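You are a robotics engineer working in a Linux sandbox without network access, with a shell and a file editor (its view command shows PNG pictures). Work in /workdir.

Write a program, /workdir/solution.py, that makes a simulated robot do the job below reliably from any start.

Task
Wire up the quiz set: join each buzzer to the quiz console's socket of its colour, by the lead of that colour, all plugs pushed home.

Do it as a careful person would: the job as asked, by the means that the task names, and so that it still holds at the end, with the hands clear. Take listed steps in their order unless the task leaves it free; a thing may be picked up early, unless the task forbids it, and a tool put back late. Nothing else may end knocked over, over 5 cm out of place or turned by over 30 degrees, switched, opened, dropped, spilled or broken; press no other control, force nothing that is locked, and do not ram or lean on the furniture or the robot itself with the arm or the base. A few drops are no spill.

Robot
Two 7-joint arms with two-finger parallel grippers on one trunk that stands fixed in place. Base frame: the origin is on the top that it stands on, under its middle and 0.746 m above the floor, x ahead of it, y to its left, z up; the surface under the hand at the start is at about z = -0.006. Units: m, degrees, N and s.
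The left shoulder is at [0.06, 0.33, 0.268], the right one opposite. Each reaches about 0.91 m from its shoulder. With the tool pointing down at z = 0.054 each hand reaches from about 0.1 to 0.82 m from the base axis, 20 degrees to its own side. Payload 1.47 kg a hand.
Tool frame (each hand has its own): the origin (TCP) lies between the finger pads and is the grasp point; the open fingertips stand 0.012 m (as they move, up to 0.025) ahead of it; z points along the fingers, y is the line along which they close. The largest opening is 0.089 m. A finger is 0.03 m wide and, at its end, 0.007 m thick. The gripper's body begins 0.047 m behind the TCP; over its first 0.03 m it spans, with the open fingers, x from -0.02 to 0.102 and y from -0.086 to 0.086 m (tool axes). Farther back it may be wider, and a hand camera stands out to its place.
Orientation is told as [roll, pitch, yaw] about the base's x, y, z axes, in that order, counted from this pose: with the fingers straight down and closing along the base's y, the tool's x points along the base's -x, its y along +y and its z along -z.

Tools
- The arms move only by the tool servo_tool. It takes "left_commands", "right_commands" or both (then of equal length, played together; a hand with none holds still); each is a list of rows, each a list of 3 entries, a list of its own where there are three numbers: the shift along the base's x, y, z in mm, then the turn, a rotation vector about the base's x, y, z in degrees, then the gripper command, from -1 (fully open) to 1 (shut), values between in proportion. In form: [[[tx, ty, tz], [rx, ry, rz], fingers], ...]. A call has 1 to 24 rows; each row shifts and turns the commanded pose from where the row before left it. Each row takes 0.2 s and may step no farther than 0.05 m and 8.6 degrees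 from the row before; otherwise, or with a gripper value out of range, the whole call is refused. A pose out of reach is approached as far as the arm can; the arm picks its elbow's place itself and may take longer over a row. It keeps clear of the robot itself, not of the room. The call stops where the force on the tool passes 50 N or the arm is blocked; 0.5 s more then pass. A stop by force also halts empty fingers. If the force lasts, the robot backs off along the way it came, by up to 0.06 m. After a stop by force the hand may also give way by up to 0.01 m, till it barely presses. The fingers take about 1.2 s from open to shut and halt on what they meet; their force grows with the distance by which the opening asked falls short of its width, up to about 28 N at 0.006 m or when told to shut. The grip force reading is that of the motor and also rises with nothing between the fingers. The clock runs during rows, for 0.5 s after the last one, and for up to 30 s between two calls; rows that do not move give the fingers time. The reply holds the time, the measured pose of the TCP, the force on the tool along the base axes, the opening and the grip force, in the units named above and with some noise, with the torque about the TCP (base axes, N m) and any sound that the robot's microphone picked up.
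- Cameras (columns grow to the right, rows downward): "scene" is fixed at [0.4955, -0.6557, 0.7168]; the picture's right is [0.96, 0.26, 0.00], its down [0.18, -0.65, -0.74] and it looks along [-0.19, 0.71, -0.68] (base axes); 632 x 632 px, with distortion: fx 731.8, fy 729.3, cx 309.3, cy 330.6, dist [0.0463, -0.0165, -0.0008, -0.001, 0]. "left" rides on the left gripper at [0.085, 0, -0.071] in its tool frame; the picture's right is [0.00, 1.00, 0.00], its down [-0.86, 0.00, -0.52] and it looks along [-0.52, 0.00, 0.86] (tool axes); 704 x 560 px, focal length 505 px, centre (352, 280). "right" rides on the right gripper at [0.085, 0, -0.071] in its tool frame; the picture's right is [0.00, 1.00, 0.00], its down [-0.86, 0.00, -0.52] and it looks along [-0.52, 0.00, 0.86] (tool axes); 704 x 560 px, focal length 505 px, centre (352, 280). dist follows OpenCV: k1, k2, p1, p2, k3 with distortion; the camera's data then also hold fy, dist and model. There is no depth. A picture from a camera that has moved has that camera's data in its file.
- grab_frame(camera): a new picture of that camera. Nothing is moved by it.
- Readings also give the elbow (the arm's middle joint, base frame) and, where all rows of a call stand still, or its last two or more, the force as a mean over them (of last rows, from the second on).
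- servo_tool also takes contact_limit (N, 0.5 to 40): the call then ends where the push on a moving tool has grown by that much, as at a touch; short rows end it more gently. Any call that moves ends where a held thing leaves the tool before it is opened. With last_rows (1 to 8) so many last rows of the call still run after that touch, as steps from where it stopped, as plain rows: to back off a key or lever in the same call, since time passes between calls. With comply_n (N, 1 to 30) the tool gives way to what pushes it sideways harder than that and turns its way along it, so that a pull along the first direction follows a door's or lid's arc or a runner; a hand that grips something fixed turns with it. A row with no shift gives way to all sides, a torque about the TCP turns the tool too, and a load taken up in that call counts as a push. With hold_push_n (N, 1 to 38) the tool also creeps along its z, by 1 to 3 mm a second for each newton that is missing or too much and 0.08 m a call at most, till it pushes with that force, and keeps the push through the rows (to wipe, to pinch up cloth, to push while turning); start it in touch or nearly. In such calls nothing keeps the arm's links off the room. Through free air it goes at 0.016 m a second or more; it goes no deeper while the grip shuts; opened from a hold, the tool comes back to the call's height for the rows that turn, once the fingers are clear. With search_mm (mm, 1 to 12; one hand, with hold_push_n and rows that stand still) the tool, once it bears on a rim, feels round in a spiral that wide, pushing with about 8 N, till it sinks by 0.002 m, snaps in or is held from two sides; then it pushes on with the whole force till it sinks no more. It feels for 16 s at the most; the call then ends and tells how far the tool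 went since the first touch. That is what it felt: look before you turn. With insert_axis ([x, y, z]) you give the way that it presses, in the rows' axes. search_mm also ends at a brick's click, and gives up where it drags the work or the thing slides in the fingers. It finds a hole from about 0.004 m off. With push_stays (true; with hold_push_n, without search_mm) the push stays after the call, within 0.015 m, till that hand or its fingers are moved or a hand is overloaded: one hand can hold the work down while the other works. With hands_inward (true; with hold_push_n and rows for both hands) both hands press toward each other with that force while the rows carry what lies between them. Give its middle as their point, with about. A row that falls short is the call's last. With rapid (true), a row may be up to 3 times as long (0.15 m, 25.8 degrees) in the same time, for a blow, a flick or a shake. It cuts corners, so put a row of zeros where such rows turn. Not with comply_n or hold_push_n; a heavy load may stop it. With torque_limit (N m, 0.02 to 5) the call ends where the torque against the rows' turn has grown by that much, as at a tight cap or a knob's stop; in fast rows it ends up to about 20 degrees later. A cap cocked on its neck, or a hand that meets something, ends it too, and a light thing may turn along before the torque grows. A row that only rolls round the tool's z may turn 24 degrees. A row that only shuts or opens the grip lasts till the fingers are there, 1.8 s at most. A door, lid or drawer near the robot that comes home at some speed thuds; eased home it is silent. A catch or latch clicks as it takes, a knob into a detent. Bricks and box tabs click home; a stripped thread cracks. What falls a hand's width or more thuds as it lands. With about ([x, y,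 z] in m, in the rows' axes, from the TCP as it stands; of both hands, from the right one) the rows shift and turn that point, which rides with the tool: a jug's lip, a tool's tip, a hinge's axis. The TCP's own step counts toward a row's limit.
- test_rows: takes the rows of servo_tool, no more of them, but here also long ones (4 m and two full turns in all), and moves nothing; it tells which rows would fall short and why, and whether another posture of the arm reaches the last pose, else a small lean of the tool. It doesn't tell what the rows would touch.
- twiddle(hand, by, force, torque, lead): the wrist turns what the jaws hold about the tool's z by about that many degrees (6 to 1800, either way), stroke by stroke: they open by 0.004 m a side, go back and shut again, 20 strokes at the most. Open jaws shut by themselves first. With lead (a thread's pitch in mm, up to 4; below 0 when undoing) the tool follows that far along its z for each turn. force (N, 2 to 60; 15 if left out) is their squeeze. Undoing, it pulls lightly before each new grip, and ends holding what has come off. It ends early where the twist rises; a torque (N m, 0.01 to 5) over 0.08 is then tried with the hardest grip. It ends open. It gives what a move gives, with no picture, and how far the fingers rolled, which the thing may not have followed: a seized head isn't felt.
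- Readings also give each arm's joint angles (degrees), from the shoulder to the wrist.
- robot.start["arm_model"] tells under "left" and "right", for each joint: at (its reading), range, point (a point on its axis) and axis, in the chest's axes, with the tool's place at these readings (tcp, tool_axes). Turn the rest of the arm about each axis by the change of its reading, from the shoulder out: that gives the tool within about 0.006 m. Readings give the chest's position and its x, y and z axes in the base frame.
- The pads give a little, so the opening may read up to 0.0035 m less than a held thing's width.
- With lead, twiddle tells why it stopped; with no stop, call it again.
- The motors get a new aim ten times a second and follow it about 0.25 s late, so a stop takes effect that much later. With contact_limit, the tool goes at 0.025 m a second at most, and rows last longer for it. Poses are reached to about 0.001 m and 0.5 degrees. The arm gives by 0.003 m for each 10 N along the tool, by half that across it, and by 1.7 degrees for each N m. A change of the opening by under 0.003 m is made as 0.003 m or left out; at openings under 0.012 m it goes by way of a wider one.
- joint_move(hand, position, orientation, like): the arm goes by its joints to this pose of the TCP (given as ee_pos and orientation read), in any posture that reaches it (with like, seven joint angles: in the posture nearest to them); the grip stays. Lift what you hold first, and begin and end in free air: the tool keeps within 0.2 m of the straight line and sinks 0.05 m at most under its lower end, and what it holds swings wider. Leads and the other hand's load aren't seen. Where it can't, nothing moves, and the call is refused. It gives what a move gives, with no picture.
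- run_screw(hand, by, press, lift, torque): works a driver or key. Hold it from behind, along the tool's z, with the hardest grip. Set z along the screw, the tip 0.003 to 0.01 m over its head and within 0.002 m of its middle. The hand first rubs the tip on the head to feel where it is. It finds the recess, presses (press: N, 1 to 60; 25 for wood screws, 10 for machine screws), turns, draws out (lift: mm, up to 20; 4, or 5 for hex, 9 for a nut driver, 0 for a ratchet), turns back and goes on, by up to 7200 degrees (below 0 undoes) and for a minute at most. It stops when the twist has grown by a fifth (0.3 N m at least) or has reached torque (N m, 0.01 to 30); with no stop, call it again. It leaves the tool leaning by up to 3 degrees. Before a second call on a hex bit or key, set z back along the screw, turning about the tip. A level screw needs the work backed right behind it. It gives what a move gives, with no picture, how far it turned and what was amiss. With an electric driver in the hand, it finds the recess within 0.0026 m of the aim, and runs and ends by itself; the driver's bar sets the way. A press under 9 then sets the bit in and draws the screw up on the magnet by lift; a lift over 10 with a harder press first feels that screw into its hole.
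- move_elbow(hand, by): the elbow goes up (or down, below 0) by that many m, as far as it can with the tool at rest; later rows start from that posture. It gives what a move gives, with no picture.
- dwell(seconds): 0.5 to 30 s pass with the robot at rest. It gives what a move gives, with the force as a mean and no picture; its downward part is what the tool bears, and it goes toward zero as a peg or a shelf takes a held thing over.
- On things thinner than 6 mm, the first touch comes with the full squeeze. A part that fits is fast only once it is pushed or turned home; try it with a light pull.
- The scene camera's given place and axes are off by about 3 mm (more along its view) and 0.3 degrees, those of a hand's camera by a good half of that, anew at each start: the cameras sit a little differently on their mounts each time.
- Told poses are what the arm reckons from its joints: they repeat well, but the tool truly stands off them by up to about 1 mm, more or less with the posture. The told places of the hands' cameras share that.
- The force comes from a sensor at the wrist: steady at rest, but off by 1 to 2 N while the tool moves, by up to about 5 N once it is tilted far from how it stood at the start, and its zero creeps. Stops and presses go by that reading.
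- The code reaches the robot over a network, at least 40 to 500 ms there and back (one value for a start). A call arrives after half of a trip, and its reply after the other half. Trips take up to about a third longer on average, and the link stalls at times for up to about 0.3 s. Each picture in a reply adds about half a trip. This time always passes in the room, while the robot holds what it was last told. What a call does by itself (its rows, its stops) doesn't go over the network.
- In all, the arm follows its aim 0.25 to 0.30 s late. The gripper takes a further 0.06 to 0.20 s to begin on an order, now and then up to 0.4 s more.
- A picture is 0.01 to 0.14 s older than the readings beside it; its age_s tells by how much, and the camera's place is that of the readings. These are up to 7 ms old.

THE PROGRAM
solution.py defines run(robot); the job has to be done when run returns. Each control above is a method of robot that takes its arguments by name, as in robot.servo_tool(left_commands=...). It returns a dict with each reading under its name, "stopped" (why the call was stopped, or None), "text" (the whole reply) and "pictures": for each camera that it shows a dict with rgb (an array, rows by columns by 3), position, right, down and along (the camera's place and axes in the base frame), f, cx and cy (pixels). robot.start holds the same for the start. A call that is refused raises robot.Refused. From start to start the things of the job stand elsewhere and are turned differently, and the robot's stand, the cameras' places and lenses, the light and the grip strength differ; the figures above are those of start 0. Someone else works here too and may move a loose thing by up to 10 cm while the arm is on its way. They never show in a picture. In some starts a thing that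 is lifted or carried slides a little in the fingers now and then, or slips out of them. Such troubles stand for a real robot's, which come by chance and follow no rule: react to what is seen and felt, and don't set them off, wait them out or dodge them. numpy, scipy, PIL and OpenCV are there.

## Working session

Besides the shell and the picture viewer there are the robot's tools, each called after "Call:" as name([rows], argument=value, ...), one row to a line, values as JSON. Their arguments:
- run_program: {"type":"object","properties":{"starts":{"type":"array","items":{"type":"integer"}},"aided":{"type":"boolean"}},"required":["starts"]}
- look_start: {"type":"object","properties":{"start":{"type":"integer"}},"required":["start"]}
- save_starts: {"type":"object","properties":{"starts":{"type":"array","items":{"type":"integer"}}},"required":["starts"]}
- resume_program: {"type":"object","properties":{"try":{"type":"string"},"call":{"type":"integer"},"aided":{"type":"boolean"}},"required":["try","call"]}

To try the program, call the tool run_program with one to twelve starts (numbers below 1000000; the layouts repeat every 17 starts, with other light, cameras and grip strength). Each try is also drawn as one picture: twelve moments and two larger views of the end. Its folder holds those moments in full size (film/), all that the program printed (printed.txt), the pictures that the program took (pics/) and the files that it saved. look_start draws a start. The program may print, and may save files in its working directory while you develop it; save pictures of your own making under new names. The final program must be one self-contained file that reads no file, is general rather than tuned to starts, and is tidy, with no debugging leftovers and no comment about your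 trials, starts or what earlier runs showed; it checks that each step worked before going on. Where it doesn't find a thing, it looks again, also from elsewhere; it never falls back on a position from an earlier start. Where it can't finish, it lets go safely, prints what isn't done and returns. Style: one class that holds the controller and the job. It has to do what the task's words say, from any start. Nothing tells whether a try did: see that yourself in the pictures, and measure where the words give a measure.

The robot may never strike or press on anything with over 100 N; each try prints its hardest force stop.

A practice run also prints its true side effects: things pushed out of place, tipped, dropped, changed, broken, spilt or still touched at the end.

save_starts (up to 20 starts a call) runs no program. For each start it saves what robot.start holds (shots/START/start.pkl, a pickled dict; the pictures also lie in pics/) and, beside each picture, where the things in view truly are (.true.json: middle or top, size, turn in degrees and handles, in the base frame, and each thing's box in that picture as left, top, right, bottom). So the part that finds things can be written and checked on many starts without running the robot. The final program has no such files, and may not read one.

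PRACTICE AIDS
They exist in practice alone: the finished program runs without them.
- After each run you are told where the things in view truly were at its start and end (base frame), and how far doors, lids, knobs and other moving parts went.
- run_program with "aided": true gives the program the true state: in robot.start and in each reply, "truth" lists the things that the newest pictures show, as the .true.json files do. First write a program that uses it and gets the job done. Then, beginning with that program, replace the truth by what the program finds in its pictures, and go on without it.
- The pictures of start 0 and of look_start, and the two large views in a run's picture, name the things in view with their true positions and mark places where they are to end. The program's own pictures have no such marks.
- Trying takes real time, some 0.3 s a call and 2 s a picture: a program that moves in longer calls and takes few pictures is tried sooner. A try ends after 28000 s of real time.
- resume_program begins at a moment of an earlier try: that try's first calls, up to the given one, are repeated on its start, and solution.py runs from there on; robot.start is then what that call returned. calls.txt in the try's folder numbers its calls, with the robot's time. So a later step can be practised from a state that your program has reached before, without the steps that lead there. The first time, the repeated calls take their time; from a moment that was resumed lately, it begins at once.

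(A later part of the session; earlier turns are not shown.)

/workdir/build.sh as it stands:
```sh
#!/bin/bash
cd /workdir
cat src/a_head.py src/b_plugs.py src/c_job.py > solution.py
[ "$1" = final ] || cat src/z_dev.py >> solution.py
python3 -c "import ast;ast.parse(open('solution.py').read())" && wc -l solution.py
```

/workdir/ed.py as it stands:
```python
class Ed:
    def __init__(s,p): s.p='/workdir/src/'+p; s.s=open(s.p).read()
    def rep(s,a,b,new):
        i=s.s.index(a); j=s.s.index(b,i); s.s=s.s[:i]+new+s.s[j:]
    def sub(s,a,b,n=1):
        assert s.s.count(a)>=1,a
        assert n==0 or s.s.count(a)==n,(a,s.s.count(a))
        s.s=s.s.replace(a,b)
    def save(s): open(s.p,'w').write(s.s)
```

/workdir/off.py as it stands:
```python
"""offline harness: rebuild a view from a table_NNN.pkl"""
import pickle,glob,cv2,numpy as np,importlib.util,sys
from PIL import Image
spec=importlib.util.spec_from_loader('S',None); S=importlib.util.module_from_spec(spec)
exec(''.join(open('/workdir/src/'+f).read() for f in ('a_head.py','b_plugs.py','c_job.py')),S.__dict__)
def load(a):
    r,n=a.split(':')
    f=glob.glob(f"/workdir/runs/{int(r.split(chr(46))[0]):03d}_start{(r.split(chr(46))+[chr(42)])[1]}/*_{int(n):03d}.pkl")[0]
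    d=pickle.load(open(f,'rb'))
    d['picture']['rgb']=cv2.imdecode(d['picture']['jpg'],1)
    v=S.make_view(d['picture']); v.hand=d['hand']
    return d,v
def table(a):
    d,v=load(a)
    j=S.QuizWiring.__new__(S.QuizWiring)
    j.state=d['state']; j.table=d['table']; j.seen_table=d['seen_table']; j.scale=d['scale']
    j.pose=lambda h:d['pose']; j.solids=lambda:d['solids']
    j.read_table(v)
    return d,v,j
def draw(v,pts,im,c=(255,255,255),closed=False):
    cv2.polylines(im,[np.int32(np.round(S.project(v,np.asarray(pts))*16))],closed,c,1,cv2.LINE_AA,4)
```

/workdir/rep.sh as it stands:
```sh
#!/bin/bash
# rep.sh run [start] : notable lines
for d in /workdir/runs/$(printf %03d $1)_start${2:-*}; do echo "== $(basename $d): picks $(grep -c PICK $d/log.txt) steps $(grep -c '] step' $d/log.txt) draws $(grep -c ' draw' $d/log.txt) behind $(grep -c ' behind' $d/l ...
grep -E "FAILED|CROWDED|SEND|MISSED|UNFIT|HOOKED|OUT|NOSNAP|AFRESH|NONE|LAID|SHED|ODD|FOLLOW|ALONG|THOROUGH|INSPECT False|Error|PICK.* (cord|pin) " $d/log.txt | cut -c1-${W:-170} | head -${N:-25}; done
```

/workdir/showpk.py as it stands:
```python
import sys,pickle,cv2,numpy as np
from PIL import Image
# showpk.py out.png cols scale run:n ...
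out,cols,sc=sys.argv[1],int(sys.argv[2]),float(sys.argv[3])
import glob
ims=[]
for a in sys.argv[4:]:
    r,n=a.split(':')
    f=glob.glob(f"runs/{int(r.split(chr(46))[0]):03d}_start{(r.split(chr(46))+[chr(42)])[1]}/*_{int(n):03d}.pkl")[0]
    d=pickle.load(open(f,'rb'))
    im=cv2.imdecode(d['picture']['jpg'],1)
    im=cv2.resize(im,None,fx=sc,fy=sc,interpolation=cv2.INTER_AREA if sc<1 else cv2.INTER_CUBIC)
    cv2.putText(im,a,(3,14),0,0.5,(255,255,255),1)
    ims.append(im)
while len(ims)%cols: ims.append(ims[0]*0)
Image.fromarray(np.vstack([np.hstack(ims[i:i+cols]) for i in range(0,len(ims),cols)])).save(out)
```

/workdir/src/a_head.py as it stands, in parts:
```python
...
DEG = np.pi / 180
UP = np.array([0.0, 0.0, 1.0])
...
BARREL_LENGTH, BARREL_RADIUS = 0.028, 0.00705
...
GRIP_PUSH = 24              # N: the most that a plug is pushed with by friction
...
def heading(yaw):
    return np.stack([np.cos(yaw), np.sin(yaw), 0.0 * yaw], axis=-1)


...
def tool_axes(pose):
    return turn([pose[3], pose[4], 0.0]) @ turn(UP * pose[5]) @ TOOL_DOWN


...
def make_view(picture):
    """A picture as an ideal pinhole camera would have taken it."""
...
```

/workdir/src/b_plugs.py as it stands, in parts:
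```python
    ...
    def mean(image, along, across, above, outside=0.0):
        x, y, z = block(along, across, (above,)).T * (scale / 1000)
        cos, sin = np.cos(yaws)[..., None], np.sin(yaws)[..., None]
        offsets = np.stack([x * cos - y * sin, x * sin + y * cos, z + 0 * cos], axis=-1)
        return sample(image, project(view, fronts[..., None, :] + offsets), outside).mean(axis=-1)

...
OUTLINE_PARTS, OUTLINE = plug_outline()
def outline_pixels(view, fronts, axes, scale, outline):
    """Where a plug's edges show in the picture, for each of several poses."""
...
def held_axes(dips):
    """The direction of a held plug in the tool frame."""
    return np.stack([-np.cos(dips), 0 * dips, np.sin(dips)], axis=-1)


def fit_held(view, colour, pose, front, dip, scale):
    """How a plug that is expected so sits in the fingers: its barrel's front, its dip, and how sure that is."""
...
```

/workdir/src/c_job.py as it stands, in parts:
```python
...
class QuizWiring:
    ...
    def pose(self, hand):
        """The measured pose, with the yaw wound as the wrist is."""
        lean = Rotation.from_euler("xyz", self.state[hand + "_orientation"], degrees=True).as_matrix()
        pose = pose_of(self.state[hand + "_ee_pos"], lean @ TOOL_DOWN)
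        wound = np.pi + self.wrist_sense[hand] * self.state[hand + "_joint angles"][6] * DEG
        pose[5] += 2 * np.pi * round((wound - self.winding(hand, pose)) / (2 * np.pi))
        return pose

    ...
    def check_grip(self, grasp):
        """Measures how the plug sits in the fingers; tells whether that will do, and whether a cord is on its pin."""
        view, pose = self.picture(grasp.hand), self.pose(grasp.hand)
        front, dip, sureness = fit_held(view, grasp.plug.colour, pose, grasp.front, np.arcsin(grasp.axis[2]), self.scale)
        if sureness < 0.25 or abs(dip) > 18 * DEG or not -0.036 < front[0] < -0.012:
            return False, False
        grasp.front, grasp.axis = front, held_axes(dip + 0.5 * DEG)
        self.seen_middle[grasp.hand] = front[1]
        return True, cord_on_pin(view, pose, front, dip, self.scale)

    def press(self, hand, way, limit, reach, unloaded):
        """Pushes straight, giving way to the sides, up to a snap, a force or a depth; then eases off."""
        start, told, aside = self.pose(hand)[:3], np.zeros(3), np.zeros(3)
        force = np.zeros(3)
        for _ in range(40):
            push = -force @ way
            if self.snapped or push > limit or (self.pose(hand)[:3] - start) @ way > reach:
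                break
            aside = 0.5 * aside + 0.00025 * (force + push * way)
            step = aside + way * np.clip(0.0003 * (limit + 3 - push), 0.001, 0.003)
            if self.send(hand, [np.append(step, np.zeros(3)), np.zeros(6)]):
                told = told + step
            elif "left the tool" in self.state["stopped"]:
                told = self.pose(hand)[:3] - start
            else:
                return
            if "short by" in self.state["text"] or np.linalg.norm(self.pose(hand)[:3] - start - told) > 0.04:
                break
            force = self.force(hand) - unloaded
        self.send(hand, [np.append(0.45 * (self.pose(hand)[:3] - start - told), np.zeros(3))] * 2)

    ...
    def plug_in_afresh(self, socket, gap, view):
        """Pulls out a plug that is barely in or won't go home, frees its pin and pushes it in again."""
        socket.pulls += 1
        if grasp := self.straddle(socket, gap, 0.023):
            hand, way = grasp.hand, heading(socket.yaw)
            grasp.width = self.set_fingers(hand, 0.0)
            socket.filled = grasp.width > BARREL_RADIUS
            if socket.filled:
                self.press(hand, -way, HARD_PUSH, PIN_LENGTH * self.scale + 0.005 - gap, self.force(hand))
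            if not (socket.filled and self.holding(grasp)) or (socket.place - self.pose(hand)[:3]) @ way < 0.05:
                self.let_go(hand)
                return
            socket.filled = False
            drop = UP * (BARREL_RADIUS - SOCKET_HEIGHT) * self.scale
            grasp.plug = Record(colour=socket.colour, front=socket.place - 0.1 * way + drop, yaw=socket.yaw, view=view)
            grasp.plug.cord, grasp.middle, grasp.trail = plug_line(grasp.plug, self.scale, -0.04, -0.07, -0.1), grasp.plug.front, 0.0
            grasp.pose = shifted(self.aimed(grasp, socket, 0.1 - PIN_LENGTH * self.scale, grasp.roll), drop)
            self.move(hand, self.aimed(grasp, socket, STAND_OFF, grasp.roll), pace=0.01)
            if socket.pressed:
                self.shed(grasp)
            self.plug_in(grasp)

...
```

```bash
cd /workdir && grep "seat#" runs/018_start9/log.txt; for s in 8 11 12 13 14; do echo "-- $s"; grep -E "push |behind|seat#" runs/015_start$s/log.txt | sed 's/^\[[^]]*\] *//' | tr '\n' ';' | sed 's/it sank//g; s/  */ /g'; echo; done
```

```text
[580s c53]   seat#51 blue buzzer 0.4 true -0.5
[582s c55]   seat#52 green buzzer 1.4 true 0.1
[592s c58]   seat#53 green console 0.2 true 2.1
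[592s c58]   seat#53 blue console 0.4 true 1.9
[592s c58]   seat#53 red console 2.6 true 2.7
[612s c75]   seat#53 yellow console 0.3 true 2.2
[618s c78]   seat#54 yellow buzzer 0.2 true 2.3
[620s c80]   seat#55 red buzzer 0.4 true 3.5
[631s c84]   seat#56 blue buzzer 0.5 true -0.5
[633s c86]   seat#57 green buzzer -1.8 true 0.1
[643s c89]   seat#58 green console 1.4 true 2.1
[643s c89]   seat#58 blue console 0.5 true 1.9
[643s c89]   seat#58 red console 0.6 true 1.7
[643s c89]   seat#58 yellow console 0.2 true 2.2
[649s c92]   seat#59 yellow buzzer -0.1 true 2.3
[651s c94]   seat#60 red buzzer 0.8 true 3.5
-- 8
push in [30.8 0.6 -1.3] snap peak 22;push in [21. 0.2 0.2] nosnap peak 26;seat#16 green buzzer 8.7 true 9.7;behind green buzzer 8.7 snap peak 19;push in [20.3 1.2 0.6] nosnap peak 24;seat#19 yellow buzzer 9.9 true 7.6;behind yellow buzzer 9.9 snap peak 24;push in [28.9 0.7 1.3] snap peak 19;push in [28.2 0.2 2. ] snap peak 15;push in [19.5 0.2 -0.2] nosnap peak 26;seat#28 green console 9.3 true 9.8;behind green console 9.3 snap peak 23;push in [27.8 0. 0.5] snap peak 1;push in [25.2 0.6 -1.1] nosnap peak 24;seat#64 blue buzzer 6.1 true 5.0;behind blue buzzer 6.1 snap peak 18;seat#65 blue buzzer -0.0 true 0.0;seat#66 green buzzer 0.2 true 0.7;seat#67 green console 0.2 true -2.9;seat#67 blue console 0.4 true -2.6;seat#67 red console 1.5 true -1.2;seat#67 yellow console 0.4 true -2.0;seat#68 yellow buzzer 0.5 true -2.3;seat#69 red buzzer 0.6 true -0.4;
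-- 11
push in [20.8 0.2 -0.6] nosnap peak 26;seat#12 green buzzer 8.6 true 8.9;behind green buzzer 8.6 snap peak 21;push in [28.4 0.4 0.5] snap peak 15;push in [18.1 -0.4 0. ] nosnap peak 25;seat#19 blue console 9.9 true 10.5;behind blue console 9.9 snap peak 21;push in [28.3 0.7 -0.1] snap peak 16;push in [27.7 0.5 1.2] snap peak 2;push in [28.4 0.4 0.8] snap peak 20;push in [28.6 0.1 -0.6] snap peak 17;push in [28.2 -0.3 0.4] snap peak 14;seat#38 blue buzzer 1.1 true 0.6;seat#39 green buzzer 0.1 true -0.1;seat#40 green console 0.0 true -0.3;seat#40 blue console 1.0 true 1.1;seat#40 red console 0.4 true -0.5;seat#40 yellow console 0.5 true -0.1;seat#41 yellow buzzer 0.3 true 0.2;seat#42 red buzzer 0.1 true 0.2;
-- 12
push in [29.8 -1. -1.2] snap peak 19;push in [27.7 0.7 -0.3] snap peak 17;push in [27.6 -0.2 0.6] snap peak 17;push in [28.3 -0.1 -0.1] snap peak 17;push in [29.2 0.3 0.6] snap peak 23;push in [20.6 -0.4 -0.4] nosnap peak 25;seat#28 red buzzer 8.6 true 9.5;behind red buzzer 8.6 snap peak 19;push in [21. 0.6 0.1] nosnap peak 24;seat#32 green buzzer 9.6 true 8.7;behind green buzzer 9.6 snap peak 22;push in [32.1 -0. -2.3] snap peak 20;seat#37 blue buzzer 0.1 true -1.1;seat#38 green buzzer 0.1 true -1.3;seat#39 green console 0.1 true 0.2;seat#39 blue console 0.3 true 0.6;seat#39 red console 1.4 true 2.1;seat#39 yellow console 0.5 true 1.6;seat#40 yellow buzzer 0.8 true 1.2;seat#41 red buzzer -0.3 true 1.5;
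-- 13
push in [27.9 0.6 -0.5] snap peak 13;push in [21.6 1.2 -0.5] nosnap peak 25;seat#16 yellow buzzer 9.4 true 6.0;behind yellow buzzer 9.4 snap peak 26;push in [21.2 -0. 0. ] nosnap peak 26;seat#20 green buzzer 8.0 true 7.7;behind green buzzer 8.0 snap peak 16;push in [28.4 0.3 0.2] snap peak 12;push in [31.1 1.3 0.5] snap peak 23;push in [30.7 0.1 -1.7] snap peak 15;push in [21.2 0.2 0.5] nosnap peak 25;seat#35 red console 6.9 true 7.1;behind red console 6.9 snap peak 18;push in [21.3 0.5 1. ] nosnap peak 24;seat#40 yellow console 9.1 true 5.2;behind yellow console 9.1 snap peak 18;seat#41 blue buzzer 0.6 true -0.6;seat#42 green buzzer 0.4 true -0.3;seat#43 green console 0.8 true -2.9;seat#43 blue console 1.6 true -2.5;seat#43 red console 0.9 true -3.2;seat#43 yellow console 0.6 true -2.8;seat#44 yellow buzzer 0.7 true -3.0;seat#45 red buzzer 0.3 true -2.5;
-- 14
push in [16.5 0.2 0.6] nosnap peak 24;seat#12 blue console 10.0 true 13.8;behind blue console 10.0 snap peak 23;push in [27.9 0.4 0.6] snap peak 22;push in [30.4 0.1 -2. ] snap peak 18;push in [29.3 0.5 0.6] snap peak 20;push in [27.7 -0.2 -0.2] snap peak 16;push in [18.6 0.9 0.1] nosnap peak 24;seat#28 green console 9.1 true 13.4;behind green console 9.1 snap peak 15;push in [21. 0.2 -1.3] nosnap peak 25;seat#33 green buzzer 9.2 true 10.9;behind green buzzer 9.2 snap peak 27;push in [21.4 0.9 -0.1] nosnap peak 25;seat#37 red buzzer 9.3 true 7.2;behind red buzzer 9.3 snap peak 19;seat#38 blue buzzer -0.2 true 1.2;seat#39 green buzzer 0.4 true 1.9;seat#40 green console 0.3 true 4.4;seat#40 blue console 0.1 true 3.8;seat#40 red console 1.5 true 3.7;seat#40 yellow console 0.0 true 4.6;seat#41 yellow buzzer 0.5 true -0.5;seat#42 red buzzer -0.1 true -1.9;
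```

```bash
cd /workdir && cat > e4.py <<'EOF'
from ed import Ed
e=Ed('c_job.py')
e.sub('''        """Pushes straight, giving way to the sides, up to a snap, a force or a depth; then eases off."""''',
      '''        """Pushes straight, giving way to the sides, up to a force, a depth or just past a snap; then eases off."""''')
e.sub('''            if self.snapped or push > limit or''','''            if self.snapped:
                limit = min(limit, max(GRIP_PUSH - 2, push + 5))
            if push > limit or''')
e.sub('''            socket.filled = grasp.width > BARREL_RADIUS
''','''            socket.filled, self.snapped = grasp.width > BARREL_RADIUS, False
''')
e.save()
EOF
python3 e4.py && ./build.sh dev
```

```text
1716 solution.py
```

Call:
run_program(starts=[15,16,10,3,25,26], aided=true)

```text
start 15: the program ran to its end; ended at 715 s after 379 calls; force stops 0; side effects: none; picture: runs/019_start15/film.png
truly, at the start (base frame, m): yellow lead middle [0.262, 0.358, -0.003]; yellow plug middle [0.348, 0.29, 0.001], turned -120.0 degrees; yellow plug middle [0.38, 0.289, 0.001], turned -124.0 degrees; red lead middle [0.332, 0.051, -0.003]; red plug middle [0.443, -0.076, 0.001], turned -127.0 degrees; red plug middle [0.416, 0.025, 0.001], turned -149.0 degrees; blue lead middle [0.252, -0.158, -0.003]; blue plug middle [0.325, -0.086, 0.001], turned -72.0 degrees; blue plug middle [0.389, -0.105, 0.001], turned -55.0 degrees; green lead middle [0.255, -0.372, -0.003]; green plug middle [0.319, -0.329, 0.001], turned -101.0 degrees; green plug middle [0.411, -0.336, 0.001], turned -67.0 degrees
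truly, at the end (base frame, m): yellow lead middle [0.33, 0.135, 0.023]; yellow plug middle [0.448, 0.179, 0.022], turned 96.0 degrees; yellow plug middle [0.462, 0.049, 0.022], turned -84.0 degrees; red lead middle [0.336, 0.149, 0.005]; red plug middle [0.467, 0.003, 0.022], turned -84.0 degrees; red plug middle [0.434, 0.313, 0.022], turned -84.0 degrees; blue lead middle [0.372, -0.204, 0.005]; blue plug middle [0.471, -0.043, 0.022], turned -84.0 degrees; blue plug middle [0.501, -0.353, 0.022], turned -85.0 degrees; green lead middle [0.39, -0.202, 0.011]; green plug middle [0.487, -0.219, 0.022], turned -84.0 degrees; green plug middle [0.476, -0.089, 0.022], turned -84.0 degrees
All eight plugs are home.

start 16: the program ran to its end; ended at 541 s after 285 calls; force stops 0; side effects: none; picture: runs/019_start16/film.png
truly, at the start (base frame, m): yellow lead middle [0.219, 0.207, -0.007]; yellow plug middle [0.358, 0.196, -0.003], turned -77.0 degrees; yellow plug middle [0.327, 0.255, -0.003], turned -87.0 degrees; red lead middle [0.271, 0.013, -0.006]; red plug middle [0.404, 0.011, -0.003], turned -75.0 degrees; red plug middle [0.385, 0.079, -0.003], turned -75.0 degrees; blue lead middle [0.213, -0.102, -0.007]; blue plug middle [0.344, -0.075, -0.002], turned -95.0 degrees; blue plug middle [0.339, -0.147, -0.003], turned -96.0 degrees; green lead middle [0.291, -0.319, -0.007]; green plug middle [0.422, -0.298, -0.003], turned -97.0 degrees; green plug middle [0.415, -0.39, -0.003], turned -106.0 degrees
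truly, at the end (base frame, m): yellow lead middle [0.317, 0.166, 0.001]; yellow plug middle [0.451, 0.095, 0.019], turned -88.0 degrees; yellow plug middle [0.446, 0.223, 0.019], turned -88.0 degrees; red lead middle [0.353, 0.163, 0.004]; red plug middle [0.453, 0.047, 0.019], turned -88.0 degrees; red plug middle [0.442, 0.358, 0.019], turned -88.0 degrees; blue plug middle [0.454, -0.001, 0.019], turned -88.0 degrees; green plug middle [0.456, -0.049, 0.019], turned -88.0 degrees
All eight plugs are home.

start 10: the program ran to its end; ended at 648 s after 335 calls; force stops 0; side effects: none; picture: runs/019_start10/film.png
truly, at the start (base frame, m): yellow lead middle [0.253, 0.359, -0.003]; yellow plug middle [0.334, 0.293, 0.002], turned -93.0 degrees; yellow plug middle [0.425, 0.402, 0.002], turned -90.0 degrees; red lead middle [0.263, 0.12, -0.003]; red plug middle [0.344, 0.007, 0.002], turned -130.0 degrees; red plug middle [0.411, 0.108, 0.002], turned -104.0 degrees; blue lead middle [0.242, -0.153, -0.002]; blue plug middle [0.35, -0.071, 0.002], turned -64.0 degrees; blue plug middle [0.376, -0.142, 0.002], turned -70.0 degrees; green lead middle [0.253, -0.223, -0.003]; green plug middle [0.399, -0.202, 0.002], turned -122.0 degrees; green plug middle [0.352, -0.319, 0.002], turned -120.0 degrees
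truly, at the end (base frame, m): yellow lead middle [0.333, 0.14, 0.005]; yellow plug middle [0.461, 0.074, 0.023], turned -91.0 degrees; yellow plug middle [0.462, 0.203, 0.023], turned -91.0 degrees; red lead middle [0.346, 0.177, 0.005]; red plug middle [0.46, 0.027, 0.023], turned -91.0 degrees; red plug middle [0.464, 0.338, 0.023], turned -91.0 degrees; blue lead middle [0.341, -0.173, 0.005]; blue plug middle [0.459, -0.021, 0.023], turned -90.0 degrees; blue plug middle [0.453, -0.332, 0.023], turned -91.0 degrees; green lead middle [0.325, -0.14, 0.005]; green plug middle [0.459, -0.068, 0.023], turned -91.0 degrees; green plug middle [0.455, -0.197, 0.023], turned -91.0 degrees
All eight plugs are home.

start 3: the program ran to its end; ended at 653 s after 331 calls; force stops 0; side effects: none; picture: runs/019_start3/film.png
truly, at the start (base frame, m): yellow lead middle [0.245, 0.312, -0.006]; yellow plug middle [0.402, 0.274, -0.001], turned -84.0 degrees; yellow plug middle [0.348, 0.354, -0.001], turned -97.0 degrees; red lead middle [0.233, 0.107, -0.006]; red plug middle [0.347, 0.03, -0.001], turned -105.0 degrees; red plug middle [0.363, 0.103, -0.001], turned -114.0 degrees; blue lead middle [0.224, -0.023, -0.004]; blue plug middle [0.362, -0.021, -0.001], turned -104.0 degrees; blue plug middle [0.335, -0.048, -0.001], turned -87.0 degrees; green lead middle [0.241, -0.33, -0.006]; green plug middle [0.387, -0.276, -0.001], turned -88.0 degrees; green plug middle [0.358, -0.383, -0.001], turned -80.0 degrees
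truly, at the end (base frame, m): yellow lead middle [0.34, 0.1, 0.026]; yellow plug middle [0.421, 0.075, 0.022], turned -92.0 degrees; yellow plug middle [0.427, 0.198, 0.022], turned -93.0 degrees; red lead middle [0.308, 0.182, 0.001]; red plug middle [0.419, 0.024, 0.022], turned -93.0 degrees; red plug middle [0.433, 0.333, 0.022], turned -92.0 degrees; blue lead middle [0.291, -0.174, 0.003]; blue plug middle [0.416, -0.027, 0.022], turned -92.0 degrees; blue plug middle [0.403, -0.336, 0.022], turned -93.0 degrees; green lead middle [0.279, -0.133, 0.003]; green plug middle [0.414, -0.078, 0.022], turned -93.0 degrees; green plug middle [0.409, -0.201, 0.022], turned -93.0 degrees
All eight plugs are home.

start 25: the program ran to its end; ended at 656 s after 343 calls; force stops 0; side effects: none; picture: runs/019_start25/film.png
truly, at the start (base frame, m): yellow lead middle [0.258, 0.277, 0.002]; yellow plug middle [0.382, 0.301, 0.005], turned -65.0 degrees; yellow plug middle [0.363, 0.367, 0.005], turned -63.0 degrees; red lead middle [0.257, 0.215, 0.001]; red plug middle [0.384, 0.181, 0.005], turned -90.0 degrees; red plug middle [0.387, 0.249, 0.005], turned -87.0 degrees; blue lead middle [0.278, 0.054, 0.002]; blue plug middle [0.39, 0.039, 0.005], turned -132.0 degrees; blue plug middle [0.389, -0.063, 0.005], turned -128.0 degrees; green lead middle [0.296, -0.313, 0.001]; green plug middle [0.445, -0.248, 0.005], turned -96.0 degrees; green plug middle [0.413, -0.4, 0.005], turned -104.0 degrees
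truly, at the end (base frame, m): yellow lead middle [0.365, 0.138, 0.018]; yellow plug middle [0.44, 0.231, 0.026], turned -84.0 degrees; red lead middle [0.327, 0.201, 0.008]; red plug middle [0.426, 0.366, 0.026], turned -84.0 degrees; blue lead middle [0.364, -0.156, 0.01]; blue plug middle [0.496, -0.301, 0.026], turned -84.0 degrees; green lead middle [0.373, -0.132, 0.011]
All eight plugs are home.

start 26: the program ran to its end; ended at 704 s after 367 calls; force stops 0; side effects: none; picture: runs/019_start26/film.png
truly, at the start (base frame, m): yellow lead middle [0.191, 0.092, -0.005]; yellow plug middle [0.259, 0.14, -0.001], turned -33.0 degrees; yellow plug middle [0.317, 0.182, -0.001], turned -50.0 degrees; red lead middle [0.273, -0.013, -0.005]; red plug middle [0.407, -0.013, -0.001], turned -87.0 degrees; red plug middle [0.386, 0.046, -0.001], turned -83.0 degrees; blue lead middle [0.218, -0.218, -0.006]; blue plug middle [0.327, -0.129, -0.001], turned -71.0 degrees; blue plug middle [0.358, -0.236, -0.001], turned -71.0 degrees; green lead middle [0.191, -0.504, -0.006]; green plug middle [0.238, -0.388, -0.001], turned -43.0 degrees; green plug middle [0.322, -0.435, -0.001], turned -41.0 degrees
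truly, at the end (base frame, m): yellow lead middle [0.312, 0.064, 0.002]; yellow plug middle [0.436, -0.022, 0.021], turned -92.0 degrees; yellow plug middle [0.44, 0.105, 0.021], turned -92.0 degrees; red lead middle [0.322, 0.083, 0.005]; red plug middle [0.435, -0.07, 0.021], turned -92.0 degrees; red plug middle [0.445, 0.24, 0.021], turned -92.0 degrees; blue lead middle [0.311, -0.268, 0.003]; blue plug middle [0.433, -0.119, 0.021], turned -92.0 degrees; blue plug middle [0.422, -0.43, 0.021], turned -92.0 degrees; green lead middle [0.329, -0.209, 0.003]; green plug middle [0.431, -0.168, 0.021], turned -92.0 degrees
All eight plugs are home.
```

```bash
cd /workdir && N=30 ./rep.sh 19
```

```text
== 019_start10: picks 9 steps 10 draws 1 behind 5 surveys 1 [648s c335] END real 801
[458s c241]   ALONG
[563s c292] PICK#34 ok r green pin (363,-349,20|0,0,308) None o20 c2.5  dz 0.2 w 6.0
[579s c298]   LAID (349,-356,116|0,-1,359)
== 019_start15: picks 13 steps 16 draws 3 behind 4 surveys 1 [715s c379] END real 925
[248s c141] PICK#21 ok l yellow pin (401,274,21|0,0,326) None o20 c2.5  dz 0.2 w 5.6
[258s c146]   LAID (396,244,116|0,0,366)
[386s c209] PICK#29 FAILED r red cord (385,85,20|0,0,287) None o20 c3.0  dz 2.5 w 43.9
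[411s c221] PICK#31 FAILED l red cord (382,93,20|0,0,281) None o20 c3.0  dz 2.8 w 43.9
[428s c232] PICK#33 ok l red cord (380,103,20|0,0,278) None o20 c3.4  dz 0.4 w 3.6
[441s c237]   LAID (321,187,114|-1,0,285)
[516s c280]   ALONG
[600s c318] PICK#42 ok r green cord (350,-363,20|0,0,46) None o20 c2.8  dz -0.2 w 4.0
[614s c323]   LAID (249,-382,115|0,0,37)
== 019_start16: picks 9 steps 13 draws 1 behind 2 surveys 1 [541s c285] END real 750
[425s c227]   ALONG
[450s c240] PICK#33 ok l red cord (295,88,16|0,0,-32) None o14 c3.1  dz 0.5 w 3.6
[464s c245]   LAID (271,214,110|0,0,-15)
== 019_start25: picks 9 steps 11 draws 1 behind 5 surveys 2 [656s c343] END real 892
[530s c282]   ALONG
[552s c293] PICK#34 ok l red cord (272,138,24|0,0,38) None o20 c3.1  dz 0.2 w 3.5
[568s c298]   LAID (162,166,118|0,0,22)
== 019_start26: picks 12 steps 20 draws 3 behind 3 surveys 1 [704s c367] END real 872
[114s c61]   grip#14 UNFIT  prior [-24.8   0.3  19.7] fit [-24.8   0.3  19.7] 0.0 true [-25.3   0.3  17.6] -1 F0
[129s c66]   LAID (322,119,112|0,0,-2)
[214s c115]   grip#20 UNFIT  prior [-20.6   0.4  19.8] fit [-20.6   0.4  19.8] 0.0 true [-22.2   0.3  18.8] 0 F0
[228s c120]   LAID (324,90,112|0,0,-2)
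[503s c267] PICK#36 ok r blue pin (351,-122,17|0,0,379) None o20 c2.6  dz 0.4 w 6.1
[516s c273]   LAID (385,-132,112|0,0,333)
[605s c319] PICK#45 ok r blue cord (267,-262,19|-2,4,28) None o20 c3.3  dz -1.0 w 3.6
[620s c324]   LAID (285,-396,111|-2,4,-5)
== 019_start3: picks 9 steps 12 draws 2 behind 4 surveys 1 [653s c331] END real 835
[538s c276]   ALONG
[560s c286] PICK#34 ok r blue cord (270,-63,17|0,0,403) None o20 c2.8  dz 0.5 w 4.0
[574s c291]   LAID (266,-181,112|0,0,387)
```

```bash
cd /workdir && python3 showpk.py view/a.png 2 1.0 19.26:14 19.26:20 19.15:29 19.15:31; grep -vE "sock|seat#" runs/019_start26/log.txt | cut -c1-150 | sed -n 6,90p; cat t_grip.py
```

```text
[42s c26]  look#10 l r(0.411,-0.012;3|2.1) r(0.389,0.047;7|2.1)
[51s c31] PICK#10 ok l red barrel (390,-13,17|0,0,3) ('console', 0) o27 c0.6  dz 1.0 w 14.4
[62s c33]   grip#11 ok  prior [-20.6   0.   19. ] fit [-21.2   0.3  19.6] 0.5 true [-22.    0.3  18.6] 0 F1
[81s c47]   push in it sank [29.6 -0.5  0.5] snap peak 23
[84s c49] step l blue barrel (310,-133,17|0,0,19) console 0.74
[86s c51]  look#12 l r(0.389,0.047;8|1.9) b(0.362,-0.234;20|2.3) b(0.331,-0.128;20|2.2)
[86s c51] step l yellow barrel (245,125,17|0,0,58) console 1.25
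[89s c53]  look#13 l y(0.260,0.144;57|2.3) y(0.320,0.185;41|2.1)
[97s c58] PICK#13 ok l yellow barrel (247,123,17|0,0,57) ('console', 0) o27 c1.1  dz 0.3 w 14.4
[101s c59]   draw 60.5
[114s c61]   grip#14 UNFIT  prior [-24.8   0.3  19.7] fit [-24.8   0.3  19.7] 0.0 true [-25.3   0.3  17.6] -1 F0
[129s c66]   LAID (322,119,112|0,0,-2)
[130s c68]  look#15 l r(0.389,0.048;8|1.8) y(0.319,0.184;36|2.3) y(0.346,0.124;17|2.0)
[130s c68] step l yellow barrel (302,172,17|0,0,36) buzzer 1.28
[133s c70]  look#16 l y(0.346,0.123;17|2.3) y(0.319,0.184;36|2.2)
[141s c75] PICK#16 ok l yellow barrel (303,172,17|0,0,36) ('buzzer', 0) o27 c1.3  dz 0.3 w 14.4
[152s c77]   grip#17 ok  prior [-20.6   0.3  19.7] fit [-21.    0.4  19.9] -0.0 true [-21.6   0.4  18.5] -1 F0
[166s c86]   push in it sank [20.   0.3  1.3] nosnap peak 25
[187s c105]   behind yellow buzzer 9.4 snap peak 22
[187s c105] step l yellow barrel (327,117,17|0,0,17) console 0.99
[189s c107]  look#19 l r(0.389,0.048;8|2.2) y(0.347,0.123;28|2.1)
[198s c112] PICK#19 ok l yellow barrel (329,114,17|0,0,28) ('console', 0) o27 c1.0  dz 0.0 w 14.4
[202s c113]   draw 59.5
[214s c115]   grip#20 UNFIT  prior [-20.6   0.4  19.8] fit [-20.6   0.4  19.8] 0.0 true [-22.2   0.3  18.8] 0 F0
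[228s c120]   LAID (324,90,112|0,0,-2)
[229s c122]  look#21 l r(0.389,0.048;8|2.1) y(0.346,0.090;-1|2.1)
[229s c122] step l red barrel (368,45,17|0,0,8) buzzer 0.85
[231s c124]  look#22 l r(0.389,0.047;8|2.1) y(0.346,0.089;-1|2.2)
[239s c129] PICK#22 ok l red barrel (371,45,17|0,0,8) ('buzzer', 0) o21 c1.0  dz 0.1 w 14.4
[255s c131]   grip#23 ok  prior [-18.1   0.4  19.8] fit [-18.9   0.5  20.2] 0.3 true [-19.    0.3  18.9] 0 F0
[270s c141]   push in it sank [20.3  0.4  0.1] nosnap peak 27
[293s c160]   behind red buzzer 9.9 snap peak 24
[293s c160] step l yellow barrel (326,90,17|0,0,-1) console 1.03
[294s c162]  look#25 l y(0.350,0.086;-0|2.0)
[303s c167] PICK#25 ok l yellow barrel (329,86,17|0,0,0) ('console', 0) o27 c1.0  dz 0.0 w 14.4
[315s c169]   grip#26 ok  prior [-20.6   0.5  19.9] fit [-20.7   0.3  20. ] 0.2 true [-21.4  -0.3  18. ] 0 F0
[334s c180]   push in it sank [19.8 -0.5  0.8] nosnap peak 27
[359s c202]   behind yellow console 9.6 snap peak 26
[359s c202] step r green barrel (227,-400,19|2,5,49) buzzer 1.68
[364s c205]  look#28 r g(0.324,-0.431;49|2.0) g(0.240,-0.385;48|2.0) b(0.362,-0.235;19|2.2)
[373s c209] PICK#28 ok r green barrel (228,-398,18|-4,3,48) ('buzzer', 0) o27 c1.6  dz -0.1 w 14.4
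[388s c211]   grip#29 ok  prior [-20.6   0.   17.5] fit [-21.5  -0.4  17.7] -4.5 true [-21.5   0.3  17.6] 0 F1
[405s c224]   push in it sank [30.7 -0.4 -0.5] snap peak 22
[409s c226] step r green barrel (311,-447,17|0,0,49) console 1.91
[434s c235]  look#32 r g(0.338,-0.434;-12|2.2)
[434s c235] step r green barrel (317,-431,17|0,0,348) console 1.81
[443s c238]  look#33 r g(0.337,-0.434;-12|2.1)
[451s c243] PICK#33 ok r green barrel (317,-429,17|0,0,348) ('console', 0) o27 c1.5  dz 0.3 w 14.4
[470s c245]   grip#34 ok  prior [-20.6  -0.4  18.1] fit [-21.5   0.1  18.5] 0.5 true [-21.8  -0.1  18.9] 0 F1
[485s c256]   push in it sank [30.5  0.2 -0. ] snap peak 23
[488s c258] step r blue cord (280,-145,17|0,0,367) None 2.63
[492s c260]  look#35 r b(0.362,-0.234;19|2.2) b(0.331,-0.128;20|2.1)
[492s c260] step r blue pin (350,-121,17|0,0,380) None 2.64
[494s c262]  look#36 r b(0.332,-0.128;19|2.2) b(0.362,-0.235;19|2.0)
[503s c267] PICK#36 ok r blue pin (351,-122,17|0,0,379) None o20 c2.6  dz 0.4 w 6.1
[507s c268]   draw 60.0
[516s c273]   LAID (385,-132,112|0,0,333)
[517s c275]  look#37 r b(0.367,-0.126;-1|2.2) b(0.362,-0.235;19|2.0)
[517s c275] step r blue barrel (349,-126,17|0,0,359) console 0.95
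[519s c277]  look#38 r b(0.367,-0.126;-1|2.2) b(0.362,-0.235;19|2.1)
[528s c282] PICK#38 ok r blue barrel (346,-126,17|0,0,359) ('console', 0) o27 c0.9  dz 0.5 w 14.4
[536s c284]   grip#39 ok  prior [-20.6   0.1  18.2] fit [-20.8  -0.4  18.4] 0.1 true [-21.5   0.1  18.7] 0 F1
[552s c295]   push in it sank [30.2 -0.   0.4] snap peak 22
[555s c297] step r blue cord (310,-252,17|0,0,24) None 2.90
[565s c300]  look#40 r b(0.363,-0.238;3|2.0)
[565s c300] step r blue pin (390,-236,17|0,0,363) None 2.86
[577s c304]  look#41 r b(0.364,-0.237;3|2.0)
[577s c304] step r blue barrel (335,-241,17|0,0,363) buzzer 1.47
[580s c307]  look#42 r b(0.364,-0.237;4|1.9)
[580s c307] step r blue pin (391,-235,17|0,0,364) None 2.99
[582s c309]  look#43 r b(0.364,-0.237;4|1.9)
[582s c309] step r blue barrel (335,-241,17|0,0,364) buzzer 1.78
[584s c311]  look#44 r b(0.364,-0.237;4|1.9)
[584s c311] step r blue cord (274,-257,17|0,0,33) None 3.24
[596s c315]  look#45 r b(0.363,-0.238;3|2.1)
[605s c319] PICK#45 ok r blue cord (267,-262,19|-2,4,28) None o20 c3.3  dz -1.0 w 3.6
[620s c324]   LAID (285,-396,111|-2,4,-5)
[621s c326]  look#46 r b(0.362,-0.444;-64|2.2)
[621s c326] step r blue barrel (351,-426,17|0,0,296) buzzer 1.95
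[632s c330]  look#47 r b(0.362,-0.445;-64|2.2)
[640s c335] PICK#47 ok r blue barrel (353,-426,17|0,0,296) ('buzzer', 0) o27 c1.5  dz 0.2 w 14.4
[649s c337]   grip#48 ok  prior [-20.6  -0.4  18.5] fit [-20.7  -0.1  19.1] 0.2 true [-21.5   0.4  18.9] 0 F1
[669s c351]   push in it sank [29.9  0.1 -0.5] snap peak 23
[702s c366] INSPECT True
[704s c367] END real 872
from off import *
import os,time
globals().update({k:v for k,v in vars(S).items() if not k.startswith('__')})
def cases():
    for f in sorted(glob.glob('runs/*/grip_*.pkl')):
        d=pickle.load(open(f,'rb'))
        d['picture']['rgb']=cv2.imdecode(d['picture']['jpg'],1)
        v=make_view(d['picture']); pose=d['pose']; axes=tool_axes(pose)
        ts=[t for t in d['truth'] or () if t['name']==d['colour']+' plug']
        if not ts: continue
        t=min(ts,key=lambda t:np.linalg.norm(np.array(t['centre'])-pose[:3]))
        yaw,p=(t['yaw']+90)*DEG,(t['tilt']-90)*DEG
        ax=heading(yaw)*np.cos(p)+UP*np.sin(p)
        fr=(np.array(t['centre'])+0.005*d['scale']*ax-pose[:3])@axes
        bias=d['seen_table'].get(d['hand'],d['table'])-d['table']
        yield f[5:8]+'.'+f.split('start')[1].split('/')[0]+':'+f[-7:-4],d,v,fr,np.arcsin((ax@axes)[2]),bias
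if __name__=='__main__':
    errs=[];ims=[]
    for name,d,v,fr,pitch,bias in cases():
        axes=tool_axes(d['pose']); t0=time.time()
        prior=d['prior'][0]*[1,0,1]+bias*axes[2]
        fit,q=fit_held(v,d['colour'],d['pose'],prior,np.arcsin(d['prior'][1][2]),d['scale'])
        e=(fit[:3]-bias*axes[2]-fr)*1000; ep=(fit[3]-pitch)/DEG
        errs.append([*e,ep])
        if abs(ep)>1.6 or abs(e[2])>1.2 or q<0.6 or len(sys.argv)>1:
            print(name,d['hand'][0],d['colour'],np.round(e,1),'pitch %.1f true %.1f q %.2f'%(fit[3]/DEG,pitch/DEG,q),'%.1fs'%(time.time()-t0))
            im=np.uint8(np.clip(v.rgb*1.6,0,255)).copy()
            px=outline_pixels(v,(d['pose'][:3]+axes@fit[:3])[None],(axes@[-np.cos(fit[3]),0,np.sin(fit[3])])[None],d['scale'],OUTLINE)[0,:,0]
            im=cv2.resize(im[290:560,290:414],None,fx=2,fy=2,interpolation=cv2.INTER_CUBIC)
            for p in (px-[290,290]+0.25)*2: cv2.circle(im,tuple(np.int32(np.round(p))),1,(255,255,255),-1)
            cv2.putText(im,name,(3,14),0,0.5,(255,255,255),1); ims.append(im)
    errs=np.array(errs); ok=abs(errs[:,3])<15
    print(len(errs),'mean',errs[ok].mean(0).round(2),'std',errs[ok].std(0).round(2))
    ims=ims[:12]
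    while len(ims)%6: ims.append(ims[0]*0)
    if ims: Image.fromarray(np.vstack([np.hstack(ims[i:i+6]) for i in range(0,len(ims),6)])).save('view/a.png')
```

View /workdir/view/a.png

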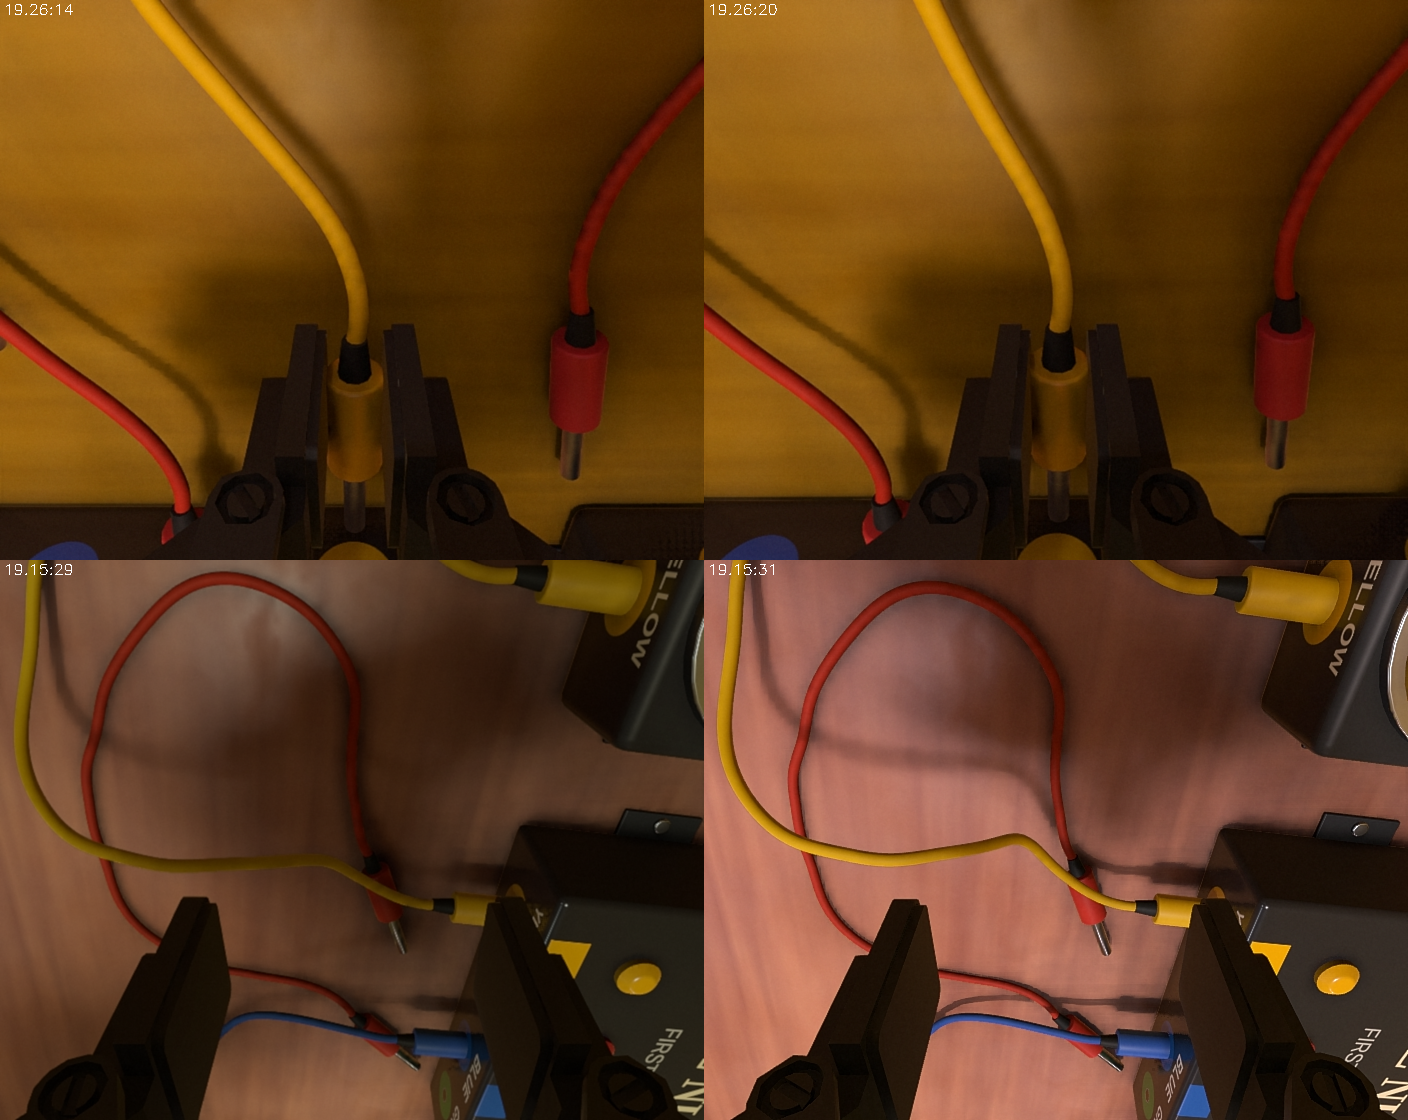

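```bash
cd /workdir && cat > t_grip.py <<'EOF'
from off import *
import os,time
globals().update({k:v for k,v in vars(S).items() if not k.startswith('__')})
def cases(first):
    for f in sorted(glob.glob('runs/*/grip_*.pkl')):
        if int(f[5:8])<first: continue
        d=pickle.load(open(f,'rb'))
        d['picture']['rgb']=cv2.imdecode(d['picture']['jpg'],1)
        v=make_view(d['picture']); pose=d['pose']; axes=tool_axes(pose)
        ts=[t for t in d['truth'] or () if t['name']==d['colour']+' plug']
        if not ts: continue
        t=min(ts,key=lambda t:np.linalg.norm(np.array(t['centre'])-pose[:3]))
        yaw,p=(t['yaw']+90)*DEG,(t['tilt']-90)*DEG
        ax=heading(yaw)*np.cos(p)+UP*np.sin(p)
        if ax@axes[:,0]>0: ax=-ax
        fr=(np.array(t['centre'])+0.005*d['scale']*ax-pose[:3])@axes
        bias=d['seen_table'].get(d['hand'],d['table'])-d['table']
        yield f[5:8]+'.'+f.split('start')[1].split('/')[0]+':'+f[-7:-4],d,v,fr,np.arcsin((ax@axes)[2]),bias
if __name__=='__main__':
    errs=[];ims=[];qs=[]
    for name,d,v,fr,pitch,bias in cases(int(sys.argv[1])):
        axes=tool_axes(d['pose']); t0=time.time()
        prior=d['prior'][0]
        fit,dip,q=fit_held(v,d['colour'],d['pose'],prior,np.arcsin(d['prior'][1][2]),d['scale'])
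        e=(fit-bias*axes[2]-fr)*1000; ep=(dip-pitch)/DEG
        errs.append([*e,ep]); qs.append(q)
        if abs(ep)>2.5 or abs(e[2])>1.8 or abs(e[0])>3 or q<0.45:
            print(name,d['hand'][0],d['colour'],np.round(e,1),'pitch %.1f true %.1f q %.2f'%(dip/DEG,pitch/DEG,q),'dprior',np.round((fit-prior)*1000,1))
            im=np.uint8(np.clip(v.rgb*1.6,0,255)).copy()
            px=outline_pixels(v,(d['pose'][:3]+axes@fit)[None],(axes@held_axes(dip))[None],d['scale'],OUTLINE)[0,:,0]
            im=cv2.resize(im[290:560,290:414],None,fx=2,fy=2,interpolation=cv2.INTER_CUBIC)
            for p in (px-[290,290]+0.25)*2: cv2.circle(im,tuple(np.int32(np.round(p))),1,(255,255,255),-1)
            cv2.putText(im,name,(3,14),0,0.5,(255,255,255),1); ims.append(im)
    errs=np.array(errs); ok=abs(errs[:,3])<15
    print(len(errs),'mean',errs[ok].mean(0).round(2),'std',errs[ok].std(0).round(2),'q',np.percentile(qs,[0,2,5,25,50]).round(2))
    ims=ims[:12]
    while len(ims)%6: ims.append(ims[0]*0)
    if ims: Image.fromarray(np.vstack([np.hstack(ims[i:i+6]) for i in range(0,len(ims),6)])).save('view/a.png')
EOF
python3 t_grip.py 14
```

```text
015.8:063 l blue [-1.2 -0.9  0.9] pitch -5.1 true -1.4 q 0.35 dprior [-1.1  0.5 -0.2]
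016.9:118 l green [-1.3 -1.4  0.8] pitch 6.6 true -7.0 q 0.85 dprior [-0.6 -0.5  0.4]
019.10:015 r blue [-1.3  0.8  1.9] pitch 0.6 true 2.1 q 0.65 dprior [-1.8  0.3  2. ]
019.10:018 r blue [-0.8  0.4  0.8] pitch -6.7 true -3.9 q 0.88 dprior [-1.7 -0.1  0.1]
019.15:024 r yellow [ 1.1 -1.3 -2.4] pitch -0.1 true 0.3 q 0.60 dprior [1.  0.4 0.4]
019.15:027 l yellow [-1.4  0.8  0.8] pitch -3.7 true 3.0 q 0.72 dprior [-0.9  0.3  0. ]
019.16:029 r blue [-3.1 -2.7  0.9] pitch -1.4 true 0.1 q 0.74 dprior [-2.3  0.1  1.8]
019.26:014 l yellow [ 1.4 -0.2  0.6] pitch -1.1 true -1.0 q 0.24 dprior [ 0.7 -0.2 -0.1]
019.26:017 l yellow [ 0.7 -0.1 -0.2] pitch -0.5 true -0.7 q 0.31 dprior [-0.4  0.1  0.2]
019.26:020 l yellow [ 1.7  0.1 -0.6] pitch -0.1 true 0.1 q 0.25 dprior [-0.   0.1 -0.1]
019.26:026 l yellow [0.9 0.6 0.8] pitch -0.3 true -0.1 q 0.26 dprior [-0.  -0.1  0.1]
019.3:031 l yellow [ 1.7 -0.7  0.2] pitch -2.4 true 0.1 q 0.58 dprior [-0.6  0.3 -0.2]
124 mean [ 0.02 -0.69 -0.03 -0.44] std [1.15 1.28 0.66 1.53] q [0.24 0.28 0.51 0.69 0.78]
```

```bash
cd /workdir && cat > e5.py <<'EOF'
from ed import Ed
e=Ed('c_job.py')
e.sub('''        if sureness < 0.25 or abs(dip)''','''        as_expected = np.linalg.norm(front - grasp.front) < 0.004
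        if sureness < (0.1 if as_expected else 0.25) or abs(dip)''')
e.save()
EOF
python3 e5.py && ./build.sh dev
```

```text
1717 solution.py
```

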